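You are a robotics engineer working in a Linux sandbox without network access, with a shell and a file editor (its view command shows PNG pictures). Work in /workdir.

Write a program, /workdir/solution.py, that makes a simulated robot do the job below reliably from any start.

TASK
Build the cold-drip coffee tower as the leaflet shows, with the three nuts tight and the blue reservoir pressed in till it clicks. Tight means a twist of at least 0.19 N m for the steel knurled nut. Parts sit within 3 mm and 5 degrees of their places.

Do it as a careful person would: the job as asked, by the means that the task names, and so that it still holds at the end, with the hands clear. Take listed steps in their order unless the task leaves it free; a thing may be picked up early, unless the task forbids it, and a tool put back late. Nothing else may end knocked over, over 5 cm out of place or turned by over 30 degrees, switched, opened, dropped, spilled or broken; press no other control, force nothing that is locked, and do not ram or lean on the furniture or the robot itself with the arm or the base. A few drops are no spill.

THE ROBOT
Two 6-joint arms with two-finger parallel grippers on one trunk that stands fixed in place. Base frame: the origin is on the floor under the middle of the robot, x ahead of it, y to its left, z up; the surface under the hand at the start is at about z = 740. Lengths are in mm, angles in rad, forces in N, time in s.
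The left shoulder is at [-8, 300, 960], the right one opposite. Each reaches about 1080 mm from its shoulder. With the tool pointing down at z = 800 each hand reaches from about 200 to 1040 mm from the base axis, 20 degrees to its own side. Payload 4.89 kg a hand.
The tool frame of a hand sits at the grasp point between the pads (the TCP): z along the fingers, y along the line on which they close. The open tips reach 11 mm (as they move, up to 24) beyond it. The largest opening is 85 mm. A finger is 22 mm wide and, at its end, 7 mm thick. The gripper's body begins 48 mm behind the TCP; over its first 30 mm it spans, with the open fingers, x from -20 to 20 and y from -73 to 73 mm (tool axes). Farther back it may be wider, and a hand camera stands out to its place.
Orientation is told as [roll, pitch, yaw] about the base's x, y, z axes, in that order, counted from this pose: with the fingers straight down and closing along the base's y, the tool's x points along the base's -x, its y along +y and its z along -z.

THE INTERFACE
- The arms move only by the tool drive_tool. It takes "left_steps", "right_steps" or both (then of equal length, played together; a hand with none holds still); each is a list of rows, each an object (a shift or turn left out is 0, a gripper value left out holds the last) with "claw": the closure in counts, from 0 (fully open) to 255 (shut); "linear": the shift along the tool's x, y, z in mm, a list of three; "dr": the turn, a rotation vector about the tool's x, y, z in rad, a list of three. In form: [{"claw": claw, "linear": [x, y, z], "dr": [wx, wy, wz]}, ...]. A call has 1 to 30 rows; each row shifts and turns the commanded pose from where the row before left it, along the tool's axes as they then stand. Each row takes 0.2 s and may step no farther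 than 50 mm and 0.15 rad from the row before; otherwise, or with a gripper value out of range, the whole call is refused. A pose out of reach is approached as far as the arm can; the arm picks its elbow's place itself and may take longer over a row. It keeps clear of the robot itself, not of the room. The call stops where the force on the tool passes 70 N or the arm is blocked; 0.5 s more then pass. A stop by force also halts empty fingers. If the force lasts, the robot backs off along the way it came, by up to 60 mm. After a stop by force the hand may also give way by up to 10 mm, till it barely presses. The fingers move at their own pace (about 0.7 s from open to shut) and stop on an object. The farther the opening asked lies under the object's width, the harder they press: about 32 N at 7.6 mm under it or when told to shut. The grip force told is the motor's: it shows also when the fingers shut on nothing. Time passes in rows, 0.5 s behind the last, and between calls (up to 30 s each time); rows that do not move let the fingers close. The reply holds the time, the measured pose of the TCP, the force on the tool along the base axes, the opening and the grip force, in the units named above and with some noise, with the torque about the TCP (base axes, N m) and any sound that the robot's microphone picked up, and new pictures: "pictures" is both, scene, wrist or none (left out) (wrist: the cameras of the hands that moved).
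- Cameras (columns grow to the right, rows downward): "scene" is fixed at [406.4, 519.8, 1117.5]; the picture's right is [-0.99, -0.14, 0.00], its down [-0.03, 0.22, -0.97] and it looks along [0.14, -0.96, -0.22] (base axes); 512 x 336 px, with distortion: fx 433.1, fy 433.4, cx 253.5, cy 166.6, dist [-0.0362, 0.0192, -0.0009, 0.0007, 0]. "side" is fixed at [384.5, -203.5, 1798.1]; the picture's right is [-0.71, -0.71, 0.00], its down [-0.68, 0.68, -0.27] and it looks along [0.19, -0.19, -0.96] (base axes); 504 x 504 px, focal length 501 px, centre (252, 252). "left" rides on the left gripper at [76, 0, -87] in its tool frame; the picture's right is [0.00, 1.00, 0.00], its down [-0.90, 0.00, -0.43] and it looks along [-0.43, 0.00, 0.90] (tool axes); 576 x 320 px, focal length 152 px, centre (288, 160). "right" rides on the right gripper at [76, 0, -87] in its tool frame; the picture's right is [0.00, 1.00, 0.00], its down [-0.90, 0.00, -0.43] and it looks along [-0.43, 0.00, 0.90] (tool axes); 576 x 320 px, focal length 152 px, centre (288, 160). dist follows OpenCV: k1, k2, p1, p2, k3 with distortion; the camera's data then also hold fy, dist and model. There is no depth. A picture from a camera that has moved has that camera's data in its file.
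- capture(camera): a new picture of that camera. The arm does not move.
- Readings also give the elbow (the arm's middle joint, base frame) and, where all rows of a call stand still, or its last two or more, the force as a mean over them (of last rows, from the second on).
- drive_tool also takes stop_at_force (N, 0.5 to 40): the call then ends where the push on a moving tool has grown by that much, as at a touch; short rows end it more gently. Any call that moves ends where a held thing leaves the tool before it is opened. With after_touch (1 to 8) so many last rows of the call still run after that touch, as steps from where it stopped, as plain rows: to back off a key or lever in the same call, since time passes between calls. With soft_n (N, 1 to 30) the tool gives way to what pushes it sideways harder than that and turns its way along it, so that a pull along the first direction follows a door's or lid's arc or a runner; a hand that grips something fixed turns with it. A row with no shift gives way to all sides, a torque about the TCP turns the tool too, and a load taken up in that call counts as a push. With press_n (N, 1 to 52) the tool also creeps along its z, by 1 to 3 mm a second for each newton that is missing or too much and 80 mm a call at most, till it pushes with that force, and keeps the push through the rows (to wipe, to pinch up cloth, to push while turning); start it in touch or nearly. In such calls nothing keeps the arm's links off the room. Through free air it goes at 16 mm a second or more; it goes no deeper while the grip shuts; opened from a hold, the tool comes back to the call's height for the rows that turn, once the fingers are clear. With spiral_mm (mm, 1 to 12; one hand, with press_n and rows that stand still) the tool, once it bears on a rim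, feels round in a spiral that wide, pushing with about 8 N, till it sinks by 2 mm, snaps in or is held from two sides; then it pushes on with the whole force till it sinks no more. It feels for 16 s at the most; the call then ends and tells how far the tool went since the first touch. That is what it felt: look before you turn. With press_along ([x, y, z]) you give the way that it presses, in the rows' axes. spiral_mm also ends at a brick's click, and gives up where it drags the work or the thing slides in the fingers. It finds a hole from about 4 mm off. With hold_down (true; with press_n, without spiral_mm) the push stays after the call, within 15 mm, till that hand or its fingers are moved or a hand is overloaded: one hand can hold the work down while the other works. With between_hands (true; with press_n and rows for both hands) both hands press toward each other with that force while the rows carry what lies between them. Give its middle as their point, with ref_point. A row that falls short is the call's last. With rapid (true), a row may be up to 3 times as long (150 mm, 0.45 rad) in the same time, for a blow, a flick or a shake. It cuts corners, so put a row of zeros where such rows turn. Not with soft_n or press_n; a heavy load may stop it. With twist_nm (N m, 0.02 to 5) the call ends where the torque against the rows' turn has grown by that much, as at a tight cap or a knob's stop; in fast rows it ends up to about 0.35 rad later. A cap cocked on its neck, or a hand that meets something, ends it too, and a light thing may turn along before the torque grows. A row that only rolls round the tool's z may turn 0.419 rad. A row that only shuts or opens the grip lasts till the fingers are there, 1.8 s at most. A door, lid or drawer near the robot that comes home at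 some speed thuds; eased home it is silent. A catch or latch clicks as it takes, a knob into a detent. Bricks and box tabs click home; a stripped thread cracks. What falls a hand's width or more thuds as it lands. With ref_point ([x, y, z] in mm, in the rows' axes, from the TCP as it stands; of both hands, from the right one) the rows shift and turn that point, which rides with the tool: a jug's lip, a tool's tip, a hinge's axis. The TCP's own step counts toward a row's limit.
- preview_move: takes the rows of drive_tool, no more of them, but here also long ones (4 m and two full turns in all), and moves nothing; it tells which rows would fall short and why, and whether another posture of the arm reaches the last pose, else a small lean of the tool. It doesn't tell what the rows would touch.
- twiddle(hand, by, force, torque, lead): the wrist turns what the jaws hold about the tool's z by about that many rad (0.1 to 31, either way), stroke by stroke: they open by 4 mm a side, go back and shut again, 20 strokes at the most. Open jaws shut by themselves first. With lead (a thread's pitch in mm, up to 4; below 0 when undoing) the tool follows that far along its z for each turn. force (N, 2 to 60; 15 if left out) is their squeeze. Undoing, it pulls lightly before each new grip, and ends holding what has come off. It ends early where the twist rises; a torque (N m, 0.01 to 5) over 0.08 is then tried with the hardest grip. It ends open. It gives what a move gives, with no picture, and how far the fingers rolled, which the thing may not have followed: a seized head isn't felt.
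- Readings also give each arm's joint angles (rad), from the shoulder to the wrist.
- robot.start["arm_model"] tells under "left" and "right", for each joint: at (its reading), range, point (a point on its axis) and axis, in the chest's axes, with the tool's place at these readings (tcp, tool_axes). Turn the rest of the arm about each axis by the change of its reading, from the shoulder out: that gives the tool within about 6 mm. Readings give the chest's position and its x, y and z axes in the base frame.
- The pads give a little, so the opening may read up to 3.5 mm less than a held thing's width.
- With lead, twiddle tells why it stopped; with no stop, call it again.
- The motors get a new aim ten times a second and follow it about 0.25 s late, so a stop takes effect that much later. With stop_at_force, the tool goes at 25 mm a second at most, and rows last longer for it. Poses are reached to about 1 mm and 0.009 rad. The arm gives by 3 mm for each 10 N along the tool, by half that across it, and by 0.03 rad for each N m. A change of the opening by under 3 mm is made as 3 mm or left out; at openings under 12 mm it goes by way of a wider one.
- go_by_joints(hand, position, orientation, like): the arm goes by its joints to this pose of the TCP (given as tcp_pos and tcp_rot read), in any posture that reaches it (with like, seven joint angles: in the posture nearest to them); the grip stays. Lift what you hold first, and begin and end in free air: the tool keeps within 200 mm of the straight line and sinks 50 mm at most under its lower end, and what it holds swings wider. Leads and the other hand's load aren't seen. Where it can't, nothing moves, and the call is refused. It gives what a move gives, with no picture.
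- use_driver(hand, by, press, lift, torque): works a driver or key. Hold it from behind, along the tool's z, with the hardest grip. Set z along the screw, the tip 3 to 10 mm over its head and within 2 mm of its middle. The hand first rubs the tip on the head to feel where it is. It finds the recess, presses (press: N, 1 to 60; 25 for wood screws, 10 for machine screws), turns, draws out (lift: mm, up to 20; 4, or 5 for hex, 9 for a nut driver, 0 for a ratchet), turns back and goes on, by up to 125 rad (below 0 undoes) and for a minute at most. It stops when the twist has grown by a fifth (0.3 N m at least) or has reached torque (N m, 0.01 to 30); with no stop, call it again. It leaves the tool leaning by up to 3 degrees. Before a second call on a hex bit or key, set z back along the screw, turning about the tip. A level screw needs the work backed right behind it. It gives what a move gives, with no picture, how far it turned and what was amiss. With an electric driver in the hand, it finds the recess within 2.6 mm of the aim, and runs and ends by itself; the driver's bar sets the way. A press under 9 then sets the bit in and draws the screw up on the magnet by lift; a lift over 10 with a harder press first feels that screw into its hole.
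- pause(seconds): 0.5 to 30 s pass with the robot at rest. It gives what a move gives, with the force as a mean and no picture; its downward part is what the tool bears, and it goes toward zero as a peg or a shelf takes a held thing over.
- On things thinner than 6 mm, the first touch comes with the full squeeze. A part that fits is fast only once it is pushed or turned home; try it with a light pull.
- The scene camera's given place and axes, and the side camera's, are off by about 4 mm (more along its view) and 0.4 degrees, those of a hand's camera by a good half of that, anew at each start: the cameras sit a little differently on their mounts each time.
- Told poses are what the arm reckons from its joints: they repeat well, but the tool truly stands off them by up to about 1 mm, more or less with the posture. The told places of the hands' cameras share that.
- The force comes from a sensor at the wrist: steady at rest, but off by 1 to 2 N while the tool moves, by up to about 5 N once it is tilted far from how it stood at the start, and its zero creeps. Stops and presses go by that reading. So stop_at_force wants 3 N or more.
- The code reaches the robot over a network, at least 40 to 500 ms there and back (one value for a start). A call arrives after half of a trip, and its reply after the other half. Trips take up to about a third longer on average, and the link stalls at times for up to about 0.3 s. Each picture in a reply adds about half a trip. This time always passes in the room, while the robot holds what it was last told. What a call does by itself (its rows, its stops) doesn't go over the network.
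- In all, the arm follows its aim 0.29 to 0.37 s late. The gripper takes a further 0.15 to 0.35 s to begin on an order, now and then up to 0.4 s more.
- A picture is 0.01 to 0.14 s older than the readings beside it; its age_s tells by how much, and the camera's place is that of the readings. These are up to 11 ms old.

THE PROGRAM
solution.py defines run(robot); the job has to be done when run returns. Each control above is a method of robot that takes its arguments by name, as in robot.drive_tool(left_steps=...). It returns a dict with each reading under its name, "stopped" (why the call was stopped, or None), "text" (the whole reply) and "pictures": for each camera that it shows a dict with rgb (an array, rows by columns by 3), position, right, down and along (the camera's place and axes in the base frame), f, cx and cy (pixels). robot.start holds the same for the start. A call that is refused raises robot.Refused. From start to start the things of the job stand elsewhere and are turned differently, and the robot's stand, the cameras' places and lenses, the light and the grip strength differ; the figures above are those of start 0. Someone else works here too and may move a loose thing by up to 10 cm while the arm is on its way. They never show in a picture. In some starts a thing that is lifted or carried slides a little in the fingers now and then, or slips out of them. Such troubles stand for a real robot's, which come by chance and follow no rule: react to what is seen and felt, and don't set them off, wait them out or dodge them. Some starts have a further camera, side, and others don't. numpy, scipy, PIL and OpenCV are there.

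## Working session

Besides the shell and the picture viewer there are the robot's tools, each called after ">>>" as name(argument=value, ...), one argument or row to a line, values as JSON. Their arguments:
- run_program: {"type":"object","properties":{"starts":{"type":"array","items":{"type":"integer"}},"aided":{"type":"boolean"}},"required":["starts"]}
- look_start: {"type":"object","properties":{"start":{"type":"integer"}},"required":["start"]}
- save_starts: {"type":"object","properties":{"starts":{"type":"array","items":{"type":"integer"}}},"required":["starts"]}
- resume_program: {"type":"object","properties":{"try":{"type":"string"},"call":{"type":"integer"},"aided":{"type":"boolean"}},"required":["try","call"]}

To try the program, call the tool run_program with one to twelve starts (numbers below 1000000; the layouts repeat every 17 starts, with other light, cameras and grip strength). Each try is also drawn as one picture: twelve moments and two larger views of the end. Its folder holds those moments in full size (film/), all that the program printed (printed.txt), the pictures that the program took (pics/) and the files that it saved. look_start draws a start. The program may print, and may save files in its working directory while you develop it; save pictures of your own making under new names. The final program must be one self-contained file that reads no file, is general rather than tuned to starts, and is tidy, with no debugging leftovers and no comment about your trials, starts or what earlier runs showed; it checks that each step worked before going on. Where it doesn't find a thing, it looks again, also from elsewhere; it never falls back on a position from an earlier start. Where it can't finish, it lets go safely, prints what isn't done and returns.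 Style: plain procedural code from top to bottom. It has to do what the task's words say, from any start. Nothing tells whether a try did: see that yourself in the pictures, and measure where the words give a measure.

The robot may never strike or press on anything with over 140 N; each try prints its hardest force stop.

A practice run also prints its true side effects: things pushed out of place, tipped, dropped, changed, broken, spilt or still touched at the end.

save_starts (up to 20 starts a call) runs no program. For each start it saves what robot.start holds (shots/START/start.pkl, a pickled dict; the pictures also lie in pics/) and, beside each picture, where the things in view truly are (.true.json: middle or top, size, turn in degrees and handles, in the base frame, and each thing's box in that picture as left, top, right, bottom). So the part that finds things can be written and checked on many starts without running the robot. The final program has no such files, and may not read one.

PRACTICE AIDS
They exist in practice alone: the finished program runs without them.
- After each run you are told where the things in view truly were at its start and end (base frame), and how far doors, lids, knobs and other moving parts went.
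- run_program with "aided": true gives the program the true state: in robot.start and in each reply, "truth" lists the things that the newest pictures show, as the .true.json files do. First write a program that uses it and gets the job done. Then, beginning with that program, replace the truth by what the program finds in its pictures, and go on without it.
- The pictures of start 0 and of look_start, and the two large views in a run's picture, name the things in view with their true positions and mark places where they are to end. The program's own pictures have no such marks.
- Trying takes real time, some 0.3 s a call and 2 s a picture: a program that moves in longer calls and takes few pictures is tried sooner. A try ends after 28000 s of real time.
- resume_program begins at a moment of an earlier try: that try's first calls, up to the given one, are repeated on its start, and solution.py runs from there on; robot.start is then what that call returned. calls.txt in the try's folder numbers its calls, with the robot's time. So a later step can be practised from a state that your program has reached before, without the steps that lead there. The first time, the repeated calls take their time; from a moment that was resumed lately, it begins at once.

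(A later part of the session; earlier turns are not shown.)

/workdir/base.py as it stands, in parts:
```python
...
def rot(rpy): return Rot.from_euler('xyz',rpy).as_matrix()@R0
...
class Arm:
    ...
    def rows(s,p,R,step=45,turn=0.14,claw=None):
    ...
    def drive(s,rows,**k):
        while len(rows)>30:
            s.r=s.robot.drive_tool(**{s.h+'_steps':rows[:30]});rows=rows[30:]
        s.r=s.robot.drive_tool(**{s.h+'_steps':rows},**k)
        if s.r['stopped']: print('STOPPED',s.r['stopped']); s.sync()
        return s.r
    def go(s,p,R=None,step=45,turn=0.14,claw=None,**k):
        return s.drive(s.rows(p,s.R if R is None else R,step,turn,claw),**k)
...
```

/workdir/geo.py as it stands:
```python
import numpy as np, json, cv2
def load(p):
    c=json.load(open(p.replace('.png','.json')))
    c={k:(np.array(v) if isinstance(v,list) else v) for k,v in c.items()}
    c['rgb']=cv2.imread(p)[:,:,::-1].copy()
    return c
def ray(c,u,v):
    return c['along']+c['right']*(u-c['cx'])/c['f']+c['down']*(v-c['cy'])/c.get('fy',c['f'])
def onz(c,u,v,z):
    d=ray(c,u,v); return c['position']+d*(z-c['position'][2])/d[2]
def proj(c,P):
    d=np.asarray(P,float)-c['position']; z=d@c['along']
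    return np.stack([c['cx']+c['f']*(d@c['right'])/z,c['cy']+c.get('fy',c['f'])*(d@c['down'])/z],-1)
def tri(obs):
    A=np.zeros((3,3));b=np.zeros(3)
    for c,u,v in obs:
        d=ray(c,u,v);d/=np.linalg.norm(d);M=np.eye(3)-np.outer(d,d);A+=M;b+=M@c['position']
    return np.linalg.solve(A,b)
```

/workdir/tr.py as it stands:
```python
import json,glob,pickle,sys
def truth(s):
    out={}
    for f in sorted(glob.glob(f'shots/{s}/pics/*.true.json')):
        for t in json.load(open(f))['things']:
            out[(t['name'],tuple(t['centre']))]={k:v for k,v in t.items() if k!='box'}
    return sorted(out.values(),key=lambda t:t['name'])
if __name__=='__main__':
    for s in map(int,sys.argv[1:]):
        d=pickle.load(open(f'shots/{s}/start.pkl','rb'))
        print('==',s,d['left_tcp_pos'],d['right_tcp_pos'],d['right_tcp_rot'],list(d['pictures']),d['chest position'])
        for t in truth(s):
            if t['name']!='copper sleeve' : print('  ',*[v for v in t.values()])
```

View /workdir/v/a.png

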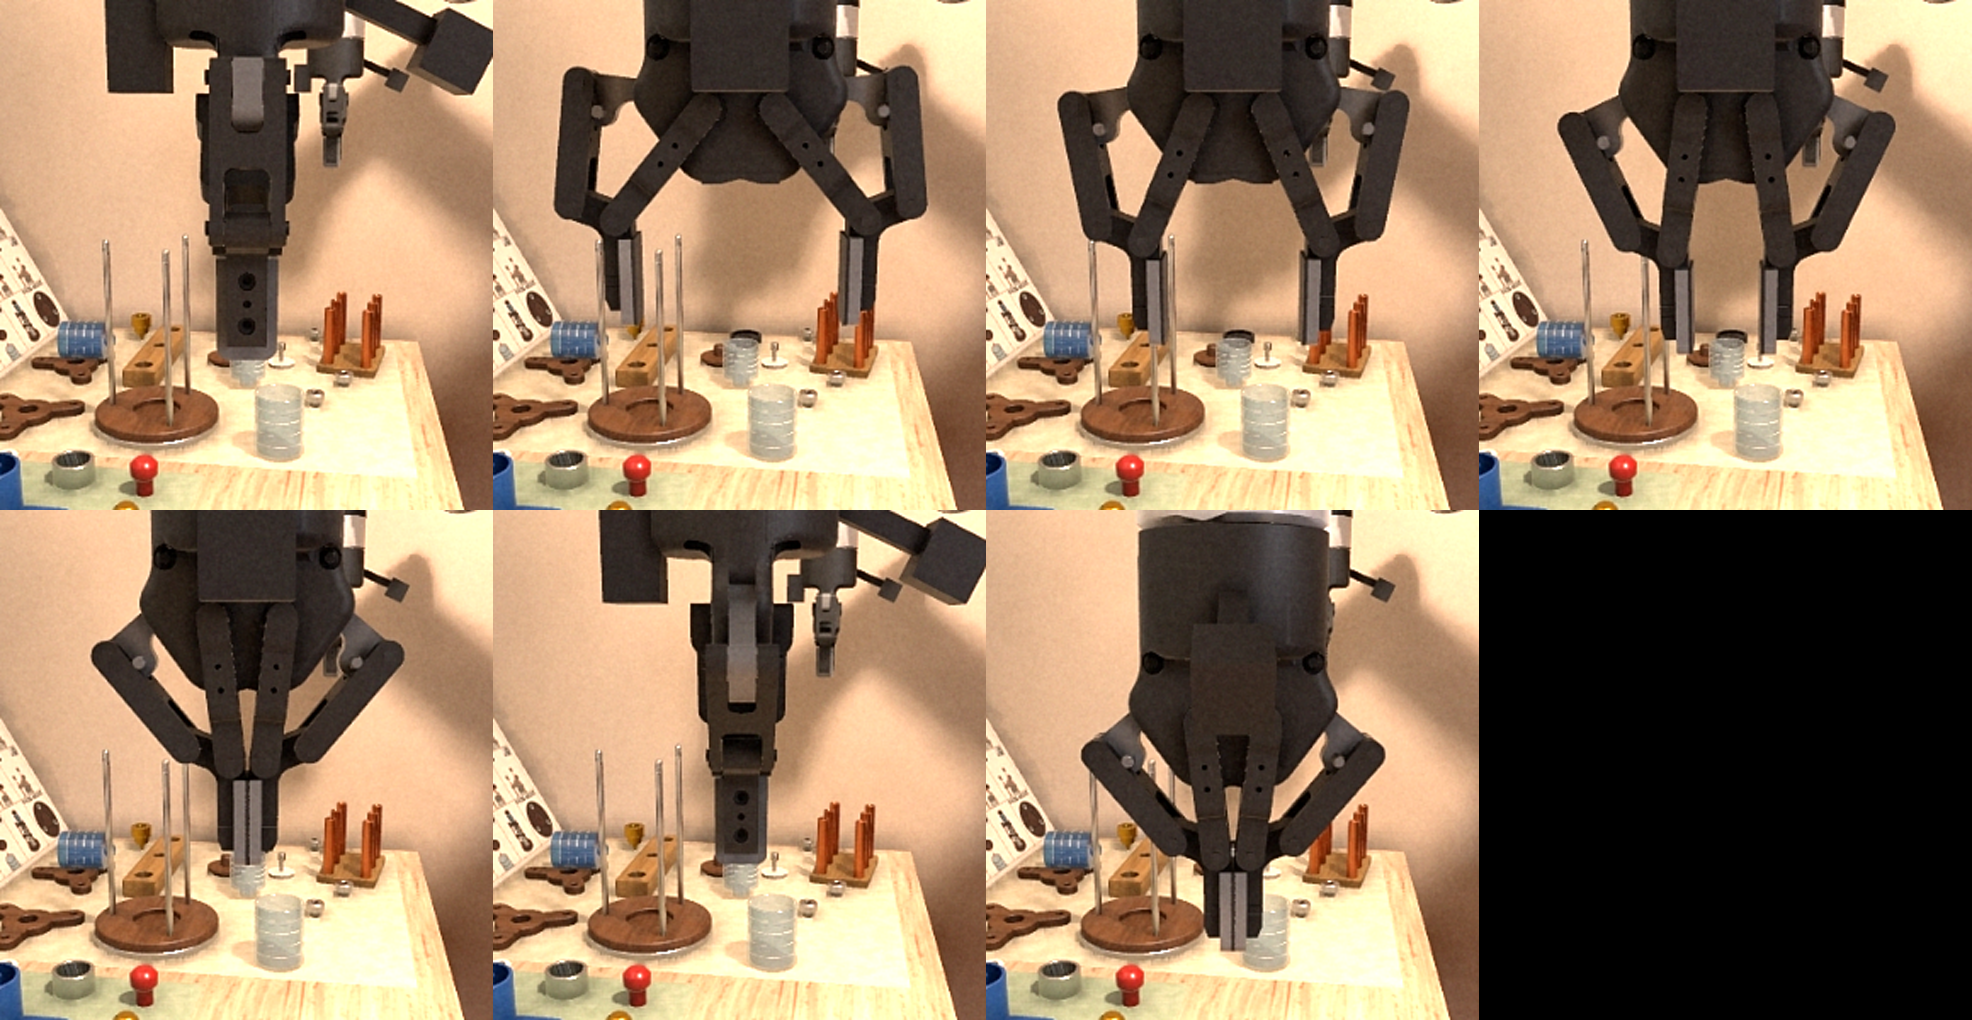

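```bash
cd /workdir; cat >> geo.py <<'E'
def projd(c,P):
    d=np.asarray(P,float)-c['position']; z=d@c['along']
    x=(d@c['right'])/z;y=(d@c['down'])/z
    if 'dist' in c:
        k1,k2,p1,p2,k3=c['dist'];r=x*x+y*y;g=1+k1*r+k2*r*r+k3*r**3
        x,y=x*g+2*p1*x*y+p2*(r+2*x*x),y*g+p1*(r+2*y*y)+2*p2*x*y
    return np.stack([c['cx']+c['f']*x,c['cy']+c.get('fy',c['f'])*y],-1)
def rectify(c,o,a,b,ra,rb,s=4,grid=10,gain=1.5,off=0.5):
    A,B=np.meshgrid(np.arange(ra[0],ra[1],1/s),np.arange(rb[0],rb[1],1/s))
    uv=projd(c,np.array(o,float)+A[...,None]*np.array(a,float)+B[...,None]*np.array(b,float)).astype(np.float32)-off
    im=cv2.remap(c['rgb'][:,:,::-1].copy(),uv[...,0],uv[...,1],cv2.INTER_CUBIC)
    im=cv2.convertScaleAbs(im,alpha=gain)
    if grid:
        for x in range(int(np.ceil(ra[0]/grid))*grid,ra[1],grid):
            for y in range(int(np.ceil(rb[0]/grid))*grid,rb[1],grid):
                cv2.circle(im,(int((x-ra[0])*s),int((y-rb[0])*s)),1,(0,0,255) if x==0 or y==0 else (0,255,0),-1)
            if x%(2*grid)==0: cv2.putText(im,str(x),(int((x-ra[0])*s)-8,12),0,.4,(255,255,0),1)
        for y in range(int(np.ceil(rb[0]/grid))*grid,rb[1],grid):
            if y%(2*grid)==0: cv2.putText(im,str(y),(0,int((y-rb[0])*s)+4),0,.4,(255,255,0),1)
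    return im
E
python3 -c "
from geo import *
from base import rot
d='runs/004_start0/pics/'
R=rot([0,0,0.14]);R2=rot([0,0,1.709])
a=rectify(load(d+'006_scene.png'),[450.1,219.6,1039.6],R[:,0],R[:,2],(-80,110),(-130,35),3.4,gain=2.2)
b=rectify(load(d+'003_scene.png'),[450.4,219.8,1039.7],R2[:,1],R2[:,2],(-95,95),(-130,35),3.4,gain=2.2)
c=rectify(load(d+'005_scene.png'),[450.4,219.8,1039.7],R2[:,1],R2[:,2],(-95,95),(-130,35),3.4,gain=2.2)
l=load('shots/0/pics/000_scene.png')
e=rectify(l,[434.1,-493.5,1054.4],[-1,0,0],[0,0,-1],(-140,140),(-220,35),561/255,gain=2.2,grid=20)
cv2.imwrite('v/a.png',np.hstack([a,b,c]))
cv2.imwrite('v/b.png',e)
"
```

```text
(no output)
```

View /workdir/v/a.png

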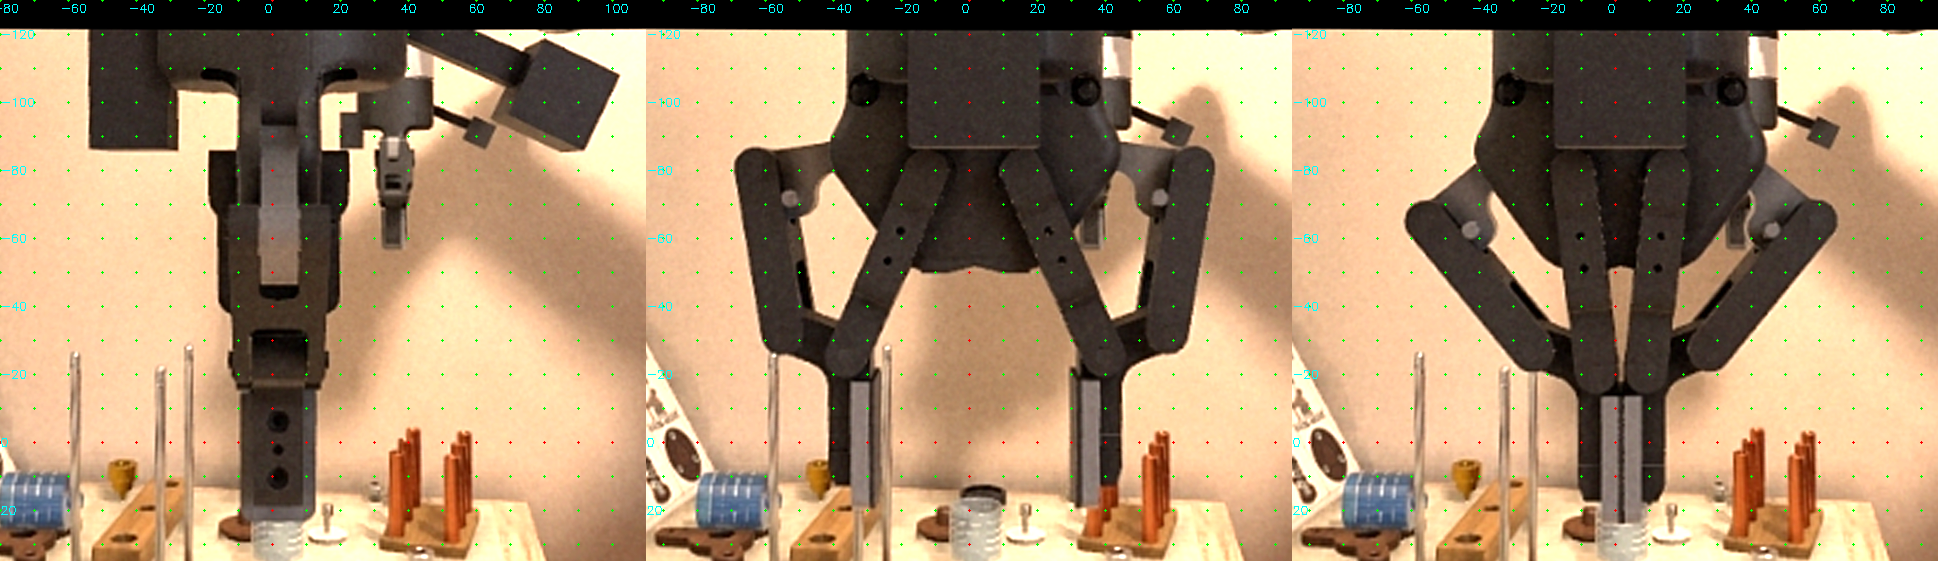

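View /workdir/v/b.png

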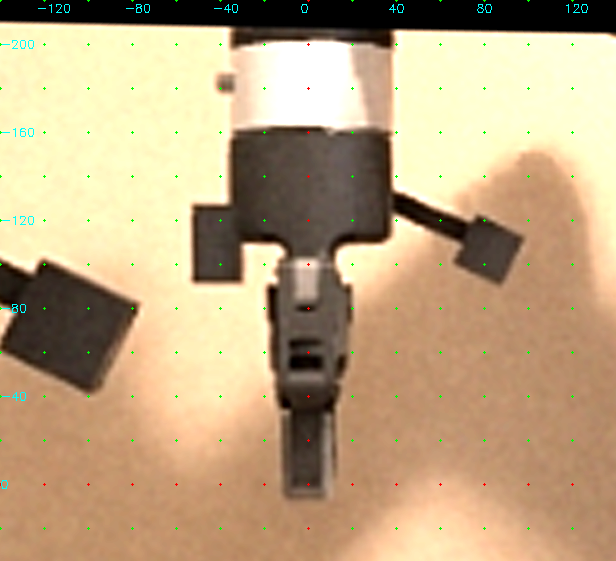

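```bash
cd /workdir; python3 -c "
from geo import *
d='runs/004_start0/pics/'
ims=[cv2.resize(cv2.imread(d+f'{k:03d}_right.png')[20:250,130:446],None,fx=2,fy=2,interpolation=cv2.INTER_CUBIC) for k in (27,30,34,38,42,45,49,52,57)]
cv2.imwrite('v/a.png',np.vstack([np.hstack(ims[i*3:i*3+3]) for i in range(3)]))
"
```

```text
(no output)
```

View /workdir/v/a.png

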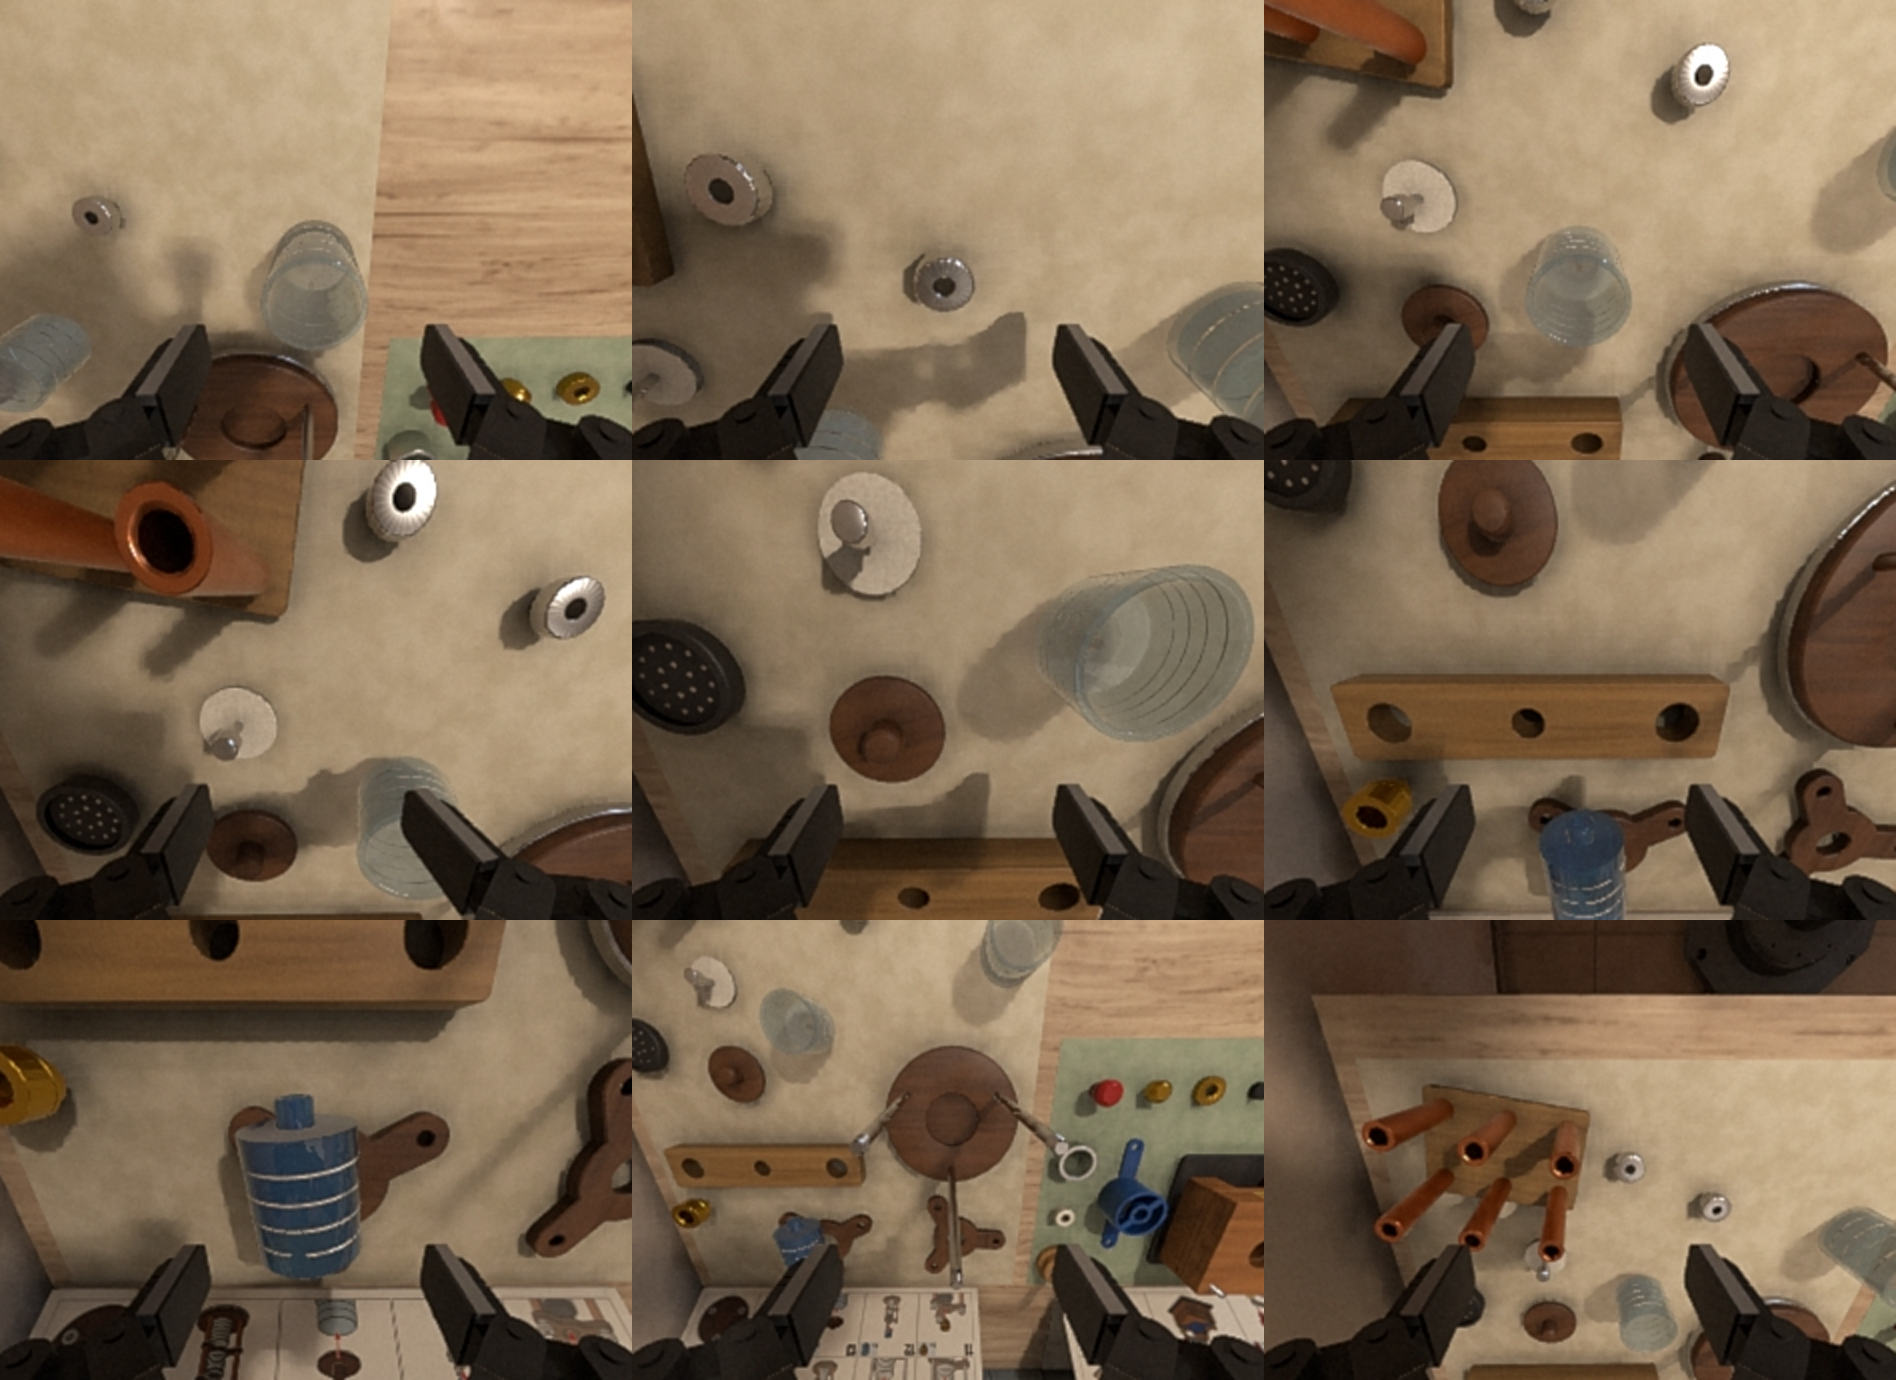

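```bash
cd /workdir; python3 -c "
from geo import *
ims=[]
for s in range(15):
    c=load(f'shots/{s}/pics/000_side.png')
    im=rectify(c,[0,0,740],[0,-1,0],[-1,0,0],(0,780),(-1080,-150),0.5,grid=100,gain=1.3)
    cv2.putText(im,str(s),(5,45),0,1,(0,255,255),2)
    ims.append(im)
cv2.imwrite('v/a.png',np.vstack([np.hstack(ims[i*5:i*5+5]) for i in range(3)]))
"
```

```text
(no output)
```

View /workdir/v/a.png

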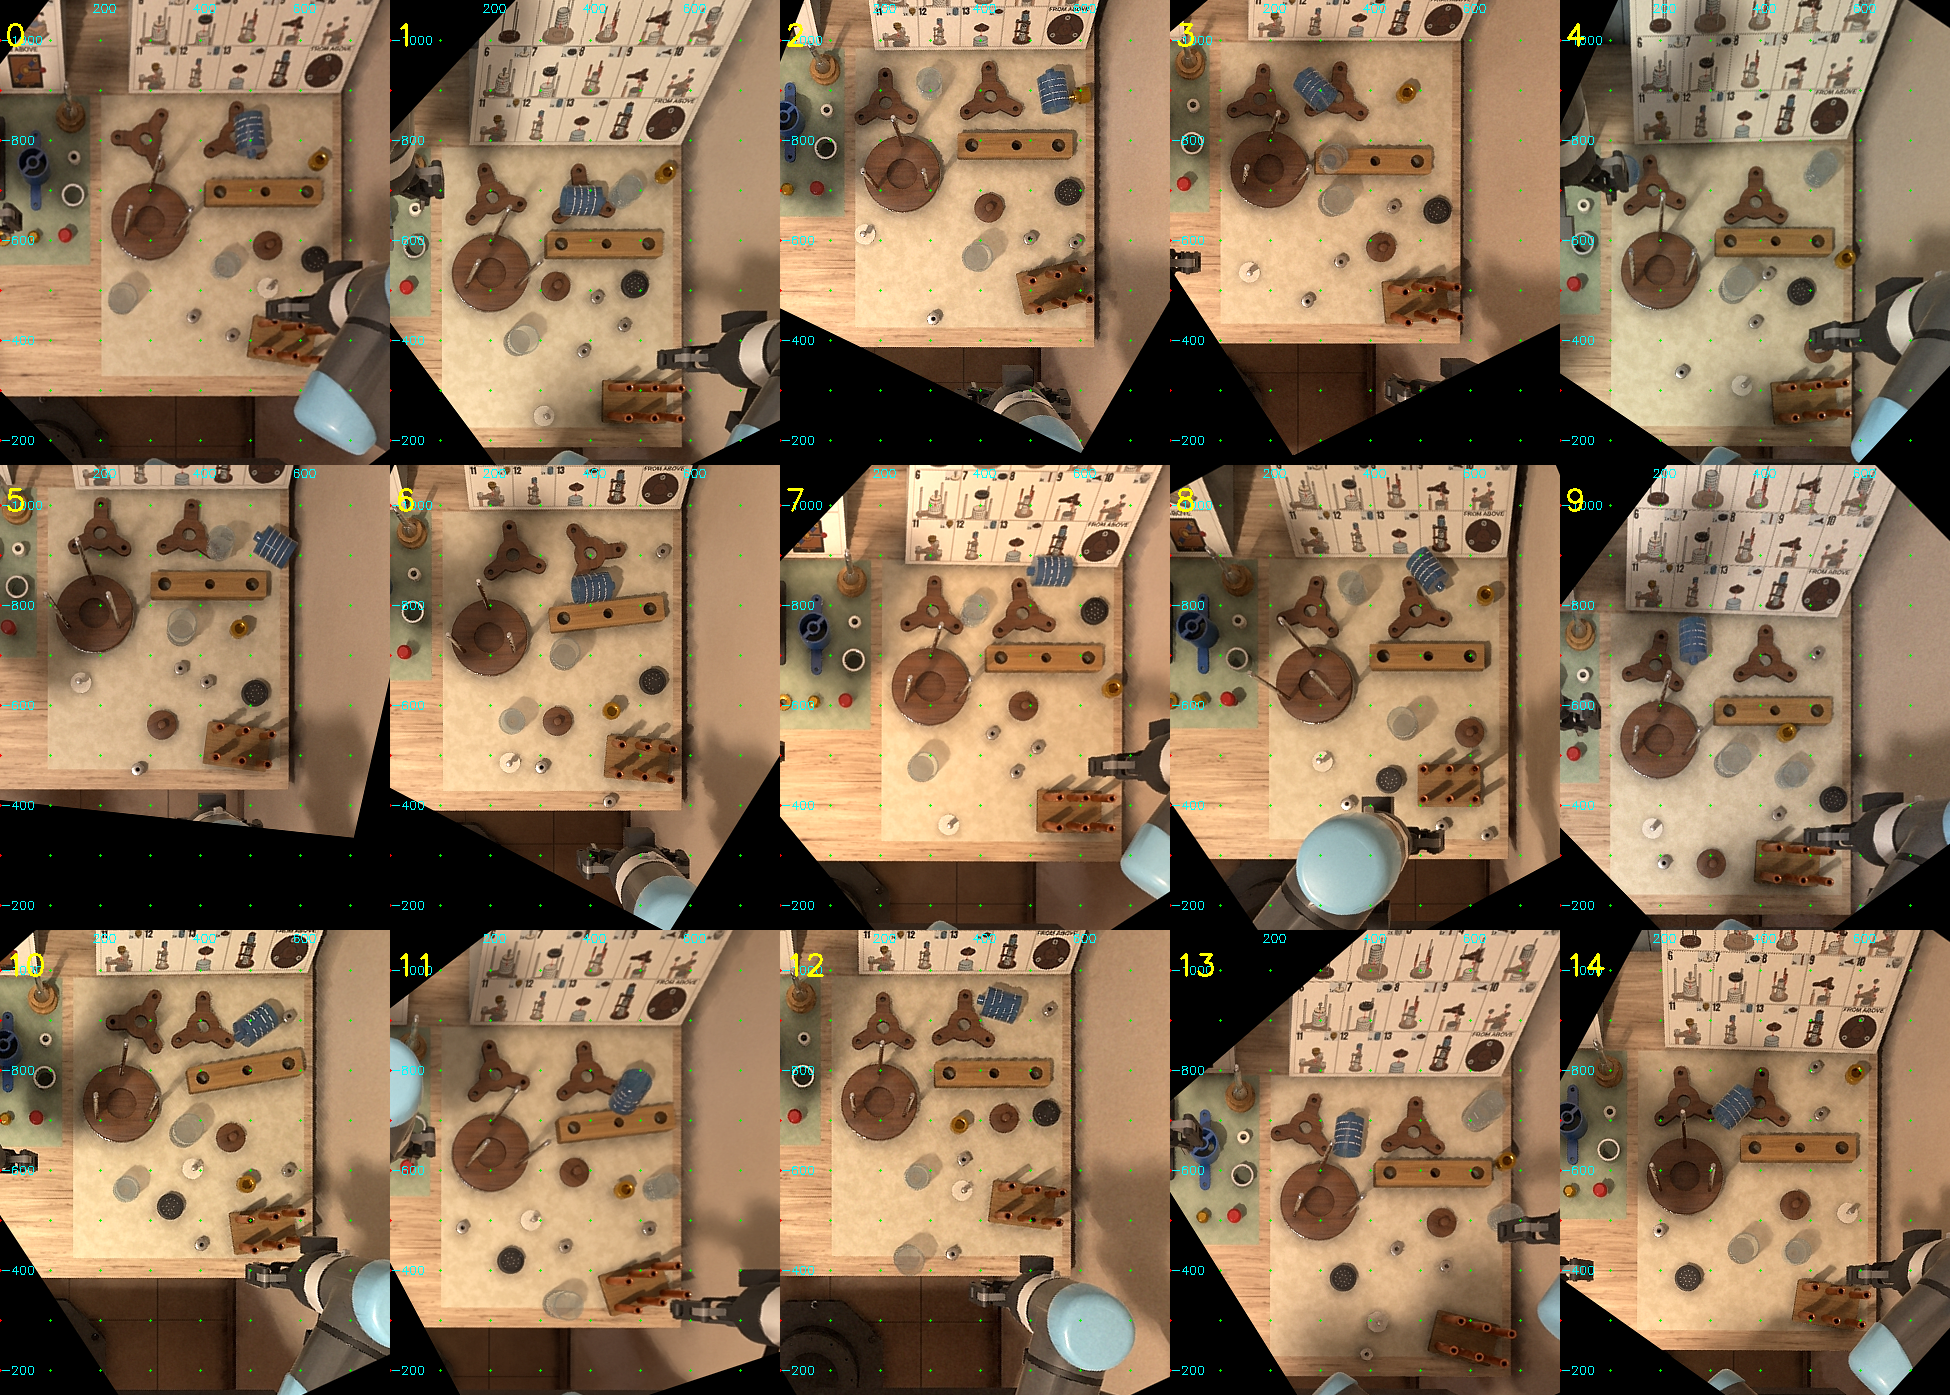

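```bash
cd /workdir
python3 -c "
from geo import *
from base import rot
import pickle
np.set_printoptions(precision=3,suppress=True,linewidth=200)
ims=[]
for s in range(17):
    d=pickle.load(open(f'shots/{s}/start.pkl','rb'));c=d['pictures']['right']
    R=np.array(d['arm_model']['right']['tool_axes']).T; p=np.array(d['arm_model']['right']['tcp'])+[0,0,960]
    print(s,R.T@(c['position']-d['right_tcp_pos']),R.T@c['along'],R.T@c['right'],c['f'],c['rgb'].shape,c.get('dist'),d['right_finger_gap'])
    ims.append(c['rgb'][:,:,::-1])
cv2.imwrite('v/a.png',np.vstack([np.hstack(ims[i*3:i*3+3]) for i in range(4)]))
"
```

```text
0 [ 76.131   0.161 -87.161] [-0.429  0.     0.903] [-0.001  1.    -0.001] 151.9 (320, 576, 3) None 85.2
1 [ 75.826  -0.249 -87.377] [-0.431 -0.     0.902] [0. 1. 0.] 151.9 (320, 576, 3) None 85.1
2 [ 75.696   0.209 -87.117] [-0.43   0.001  0.903] [-0.     1.    -0.001] 151.9 (320, 576, 3) None 85.3
3 [ 75.936  -0.446 -86.844] [-0.431  0.001  0.902] [ 0.002  1.    -0.   ] 151.9 (320, 576, 3) None 85.2
4 [ 75.444  -0.166 -86.962] [-0.431  0.     0.902] [0.001 1.    0.   ] 151.9 (320, 576, 3) None 85.2
5 [ 75.744   0.259 -86.837] [-0.431  0.     0.902] [-0.001  1.    -0.001] 151.9 (320, 576, 3) None 85.2
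6 [ 75.996   0.14  -86.816] [-0.43   0.     0.903] [-0.     1.    -0.001] 151.9 (320, 576, 3) None 85.1
7 [ 75.404   0.279 -86.983] [-0.43  -0.     0.903] [-0.  1.  0.] 151.9 (320, 576, 3) None 85.2
8 [ 75.739   0.06  -87.153] [-0.43   0.     0.903] [0.001 1.    0.   ] 151.9 (320, 576, 3) None 85.1
9 [ 75.784  -0.007 -86.968] [-0.43   0.     0.903] [-0.  1. -0.] 151.9 (320, 576, 3) None 85.2
10 [ 75.761  -0.319 -87.048] [-0.43   0.     0.903] [0.001 1.    0.   ] 151.9 (320, 576, 3) None 85.2
11 [ 75.939   0.124 -87.053] [-0.43  -0.     0.903] [0.    1.    0.001] 151.9 (320, 576, 3) None 85.1
12 [ 76.148  -0.279 -87.046] [-0.43  -0.     0.903] [0.001 1.    0.   ] 151.9 (320, 576, 3) None 85.2
13 [ 75.33   -0.048 -87.261] [-0.43   0.     0.903] [0.001 1.    0.   ] 151.9 (320, 576, 3) None 85.2
14 [ 75.891   0.113 -87.508] [-0.432 -0.001  0.902] [0.001 1.    0.001] 151.9 (320, 576, 3) None 85.0
15 [ 75.774   0.242 -87.049] [-0.43   0.001  0.903] [ 0.001  1.    -0.001] 151.9 (320, 576, 3) None 85.3
16 [ 75.81    0.392 -87.118] [-0.431  0.001  0.902] [ 0.001  1.    -0.   ] 151.9 (320, 576, 3) None 85.1
```

View /workdir/v/a.png

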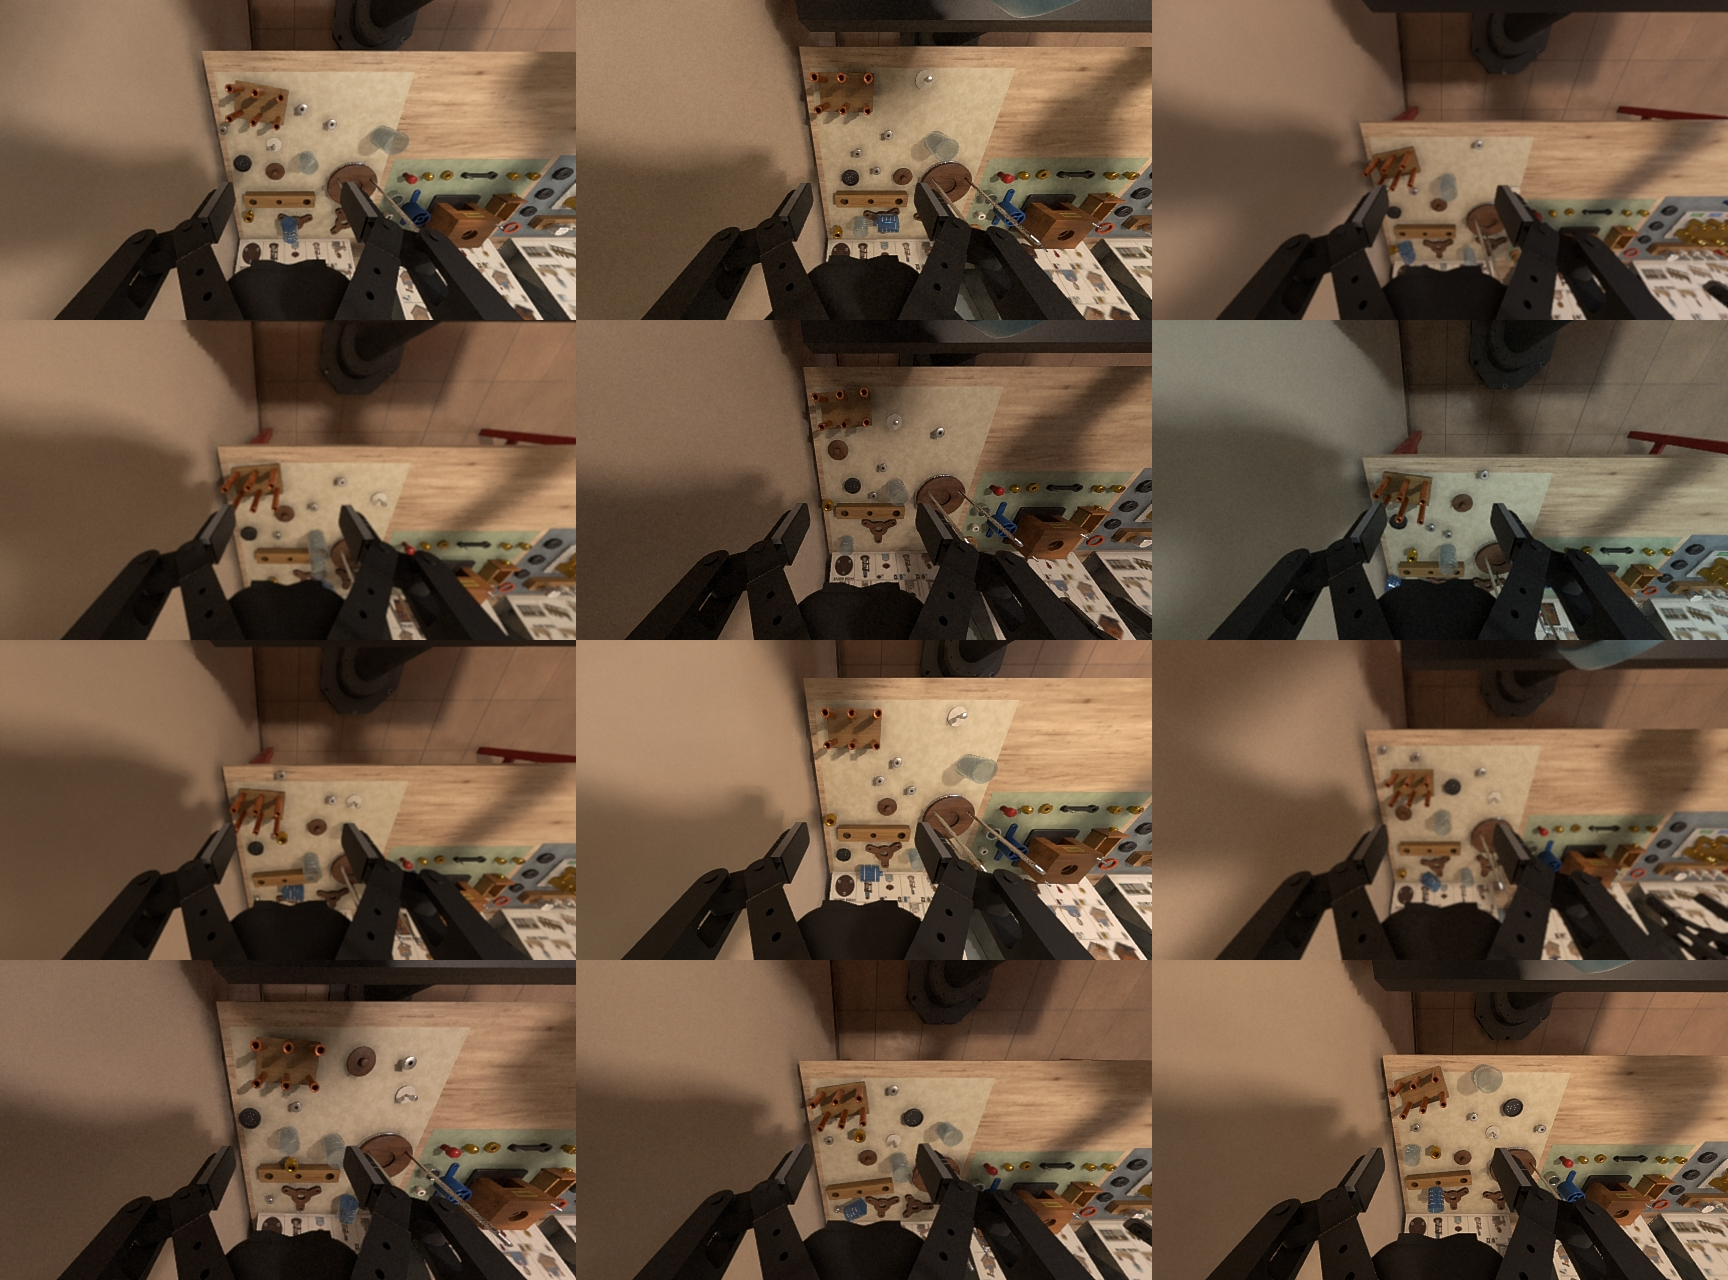

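```bash
cd /workdir; cat > towers.py <<'E'
from geo import *
from tr import truth
import pickle
out={}
for s in range(17):
    c=load(f'shots/{s}/pics/000_side.png')
    im=rectify(c,[0,0,762],[1,0,0],[0,1,0],(400,900),(-420,-100),1,grid=0,gain=1).astype(float)+3
    a=np.log(im[...,2]/im[...,1]);L=np.log(im[...,1])
    m=((a-np.median(a)>0.15)&(L<np.percentile(L,75)-0.5)).astype(np.float32)
    yy,xx=np.mgrid[-90:91,-90:91];r=np.hypot(xx,yy)
    k=(r<75)/(r<75).sum()-((r>78)&(r<88))/((r>78)&(r<88)).sum()
    sc=cv2.filter2D(m,-1,k.astype(np.float32));i,j=np.unravel_index(sc.argmax(),sc.shape)
    car=[t for t in truth(s) if t['name']=='coffee carafe'][0]['centre']
    out[tuple(car[:2])]=(400+int(j),-420+int(i));print(s,400+j,-420+i,round(sc.max(),2))
pickle.dump(out,open('towers.pkl','wb'))
E
python3 towers.py | tr '\n' ';'
cat > solution.py <<'E'
import sys; sys.path.insert(0,'/workdir')
from base import *
def run(robot):
    l=Arm(robot,'left');a=Arm(robot,'right')
    car=[t for t in robot.start['truth'] if t['name']=='coffee carafe'][0]['centre']
    tx,ty=pickle.load(open('/workdir/towers.pkl','rb'))[tuple(car[:2])]
    l.go([l.p[0],l.p[1],1100]);l.go([450,350,1100])
    pics=[]
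    def shot(p,R):
        r=a.drive(a.rows(p,R)+[{},{}],pictures='wrist')
        c=r['pictures']['right'];c['tcp']=r['right_tcp_pos'];c['rpy']=r['right_tcp_rot'];c['cmd']=(p,R);pics.append(c)
    a.go([a.p[0],a.p[1],1080])
    for x in (480,620,760): shot([x,-330,1080],rot([0,0,0]))
    a.go([min(tx+130,800),ty-185,1080])
    shot([min(tx+150,860),ty-185,920],rot([0,-0.1,0]))
    for dx in (70,-20,-110,-200): shot([tx+dx,ty-185,900],rot([0,0,0]))
    shot([tx-200,ty-20,900],rot([0,0,0]))
    a.go([tx-200,ty-20,1030])
    shot([tx-20,ty,1030],rot([0,0,0]))
    shot([tx+120,ty-20,1030],rot([0,-0.1,0]))
    pickle.dump((pics,robot.start['truth']),open('survey.pkl','wb'))
E
```

```text
0 633 -297 0.93;1 530 -197 0.94;2 730 -245 0.91;3 739 -195 0.95;4 534 -198 0.92;5 778 -191 0.93;6 732 -200 0.93;7 634 -298 0.95;8 636 -294 0.89;9 527 -195 0.92;10 730 -241 0.93;11 630 -196 0.95;12 732 -197 0.93;13 534 -295 0.95;14 583 -249 0.93;15 731 -193 0.94;16 583 -246 0.88;
```

>>> run_program(
  starts=[0,1],
  aided=true,
)

```text
start 0: the program ran to its end; ended at 31 s after 16 calls; force stops 0; side effects: none; picture: runs/005_start0/film.png
truly, at the start (base frame, mm): coffee carafe middle [478.0, -241.0, 776.0], turned -156.0 degrees; copper sleeve middle [377.0, -506.0, 794.0], turned -100.0 degrees; copper sleeve middle [370.0, -553.0, 794.0], turned -100.0 degrees; copper sleeve middle [362.0, -599.0, 794.0], turned -100.0 degrees; three-armed plate middle [799.0, -274.0, 746.0], turned -4.0 degrees; copper sleeve middle [432.0, -516.0, 794.0], turned -100.0 degrees; copper sleeve middle [424.0, -562.0, 794.0], turned -100.0 degrees; copper sleeve middle [416.0, -608.0, 794.0], turned -100.0 degrees; three-armed plate middle [816.0, -467.0, 746.0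], turned -92.0 degrees; grounds cylinder middle [541.0, -438.0, 771.0], turned -109.0 degrees; white stone filter middle [503.0, -530.0, 757.0], turned -71.0 degrees; black drip spreader middle [558.0, -622.0, 749.0], turned -128.0 degrees; brass dripper middle [745.0, -620.0, 761.0], turned 59.0 degrees; walnut reservoir cover middle [586.0, -529.0, 754.0], turned -72.0 degrees; steel knurled nut middle [460.0, -659.0, 749.0], turned 174.0 degrees; steel knurled nut middle [445.0, -380.0, 749.0], turned 60.0 degrees
truly, at the end (base frame, mm): coffee carafe middle [478.0, -241.0, 776.0], turned -156.0 degrees; copper sleeve middle [377.0, -506.0, 794.0], turned -100.0 degrees; copper sleeve middle [370.0, -553.0, 794.0], turned -100.0 degrees; copper sleeve middle [362.0, -599.0, 794.0], turned -100.0 degrees; three-armed plate middle [799.0, -274.0, 746.0], turned -4.0 degrees; copper sleeve middle [432.0, -516.0, 794.0], turned -100.0 degrees; copper sleeve middle [424.0, -562.0, 794.0], turned -100.0 degrees; copper sleeve middle [416.0, -608.0, 794.0], turned -100.0 degrees; three-armed plate middle [816.0, -467.0, 746.0], turned -92.0 degrees; grounds cylinder middle [541.0, -438.0, 771.0], turned -109.0 degrees; white stone filter middle [503.0, -530.0, 757.0], turned -71.0 degrees; black drip spreader middle [558.0, -622.0, 749.0], turned -128.0 degrees; brass dripper middle [745.0, -620.0, 761.0], turned 59.0 degrees; walnut reservoir cover middle [586.0, -529.0, 754.0], turned -72.0 degrees; steel knurled nut middle [460.0, -659.0, 749.0], turned 174.0 degrees; steel knurled nut middle [445.0, -380.0, 749.0], turned 60.0 degrees

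start 1: the program ran to its end; ended at 33 s after 16 calls; force stops 0; side effects: none; picture: runs/005_start1/film.png
truly, at the start (base frame, mm): coffee carafe middle [398.0, -250.0, 776.0], turned -30.0 degrees; copper sleeve middle [253.0, -434.0, 794.0], turned -91.0 degrees; copper sleeve middle [252.0, -481.0, 794.0], turned -91.0 degrees; copper sleeve middle [251.0, -528.0, 794.0], turned -91.0 degrees; three-armed plate middle [699.0, -196.0, 746.0], turned -74.0 degrees; copper sleeve middle [308.0, -435.0, 794.0], turned -91.0 degrees; copper sleeve middle [307.0, -482.0, 794.0], turned -91.0 degrees; copper sleeve middle [306.0, -528.0, 794.0], turned -91.0 degrees; three-armed plate middle [696.0, -376.0, 746.0], turned -83.0 degrees; grounds cylinder middle [683.0, -451.0, 771.0], turned 136.0 degrees; white stone filter middle [252.0, -303.0, 757.0], turned -92.0 degrees; black drip spreader middle [510.0, -481.0, 749.0], turned -58.0 degrees; brass dripper middle [722.0, -531.0, 761.0], turned 4.0 degrees; walnut reservoir cover middle [508.0, -325.0, 754.0], turned -26.0 degrees; steel knurled nut middle [430.0, -459.0, 749.0], turned -22.0 degrees; steel knurled nut middle [485.0, -405.0, 749.0], turned -117.0 degrees
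truly, at the end (base frame, mm): coffee carafe middle [398.0, -250.0, 776.0], turned -30.0 degrees; copper sleeve middle [253.0, -434.0, 794.0], turned -91.0 degrees; copper sleeve middle [252.0, -481.0, 794.0], turned -91.0 degrees; copper sleeve middle [251.0, -528.0, 794.0], turned -91.0 degrees; three-armed plate middle [699.0, -196.0, 746.0], turned -74.0 degrees; copper sleeve middle [308.0, -435.0, 794.0], turned -91.0 degrees; copper sleeve middle [307.0, -482.0, 794.0], turned -91.0 degrees; copper sleeve middle [306.0, -528.0, 794.0], turned -91.0 degrees; three-armed plate middle [696.0, -376.0, 746.0], turned -83.0 degrees; grounds cylinder middle [683.0, -451.0, 771.0], turned 136.0 degrees; white stone filter middle [252.0, -303.0, 757.0], turned -92.0 degrees; black drip spreader middle [510.0, -481.0, 749.0], turned -58.0 degrees; brass dripper middle [722.0, -531.0, 761.0], turned 4.0 degrees; walnut reservoir cover middle [508.0, -325.0, 754.0], turned -26.0 degrees; steel knurled nut middle [430.0, -459.0, 749.0], turned -22.0 degrees; steel knurled nut middle [485.0, -405.0, 749.0], turned -117.0 degrees
```

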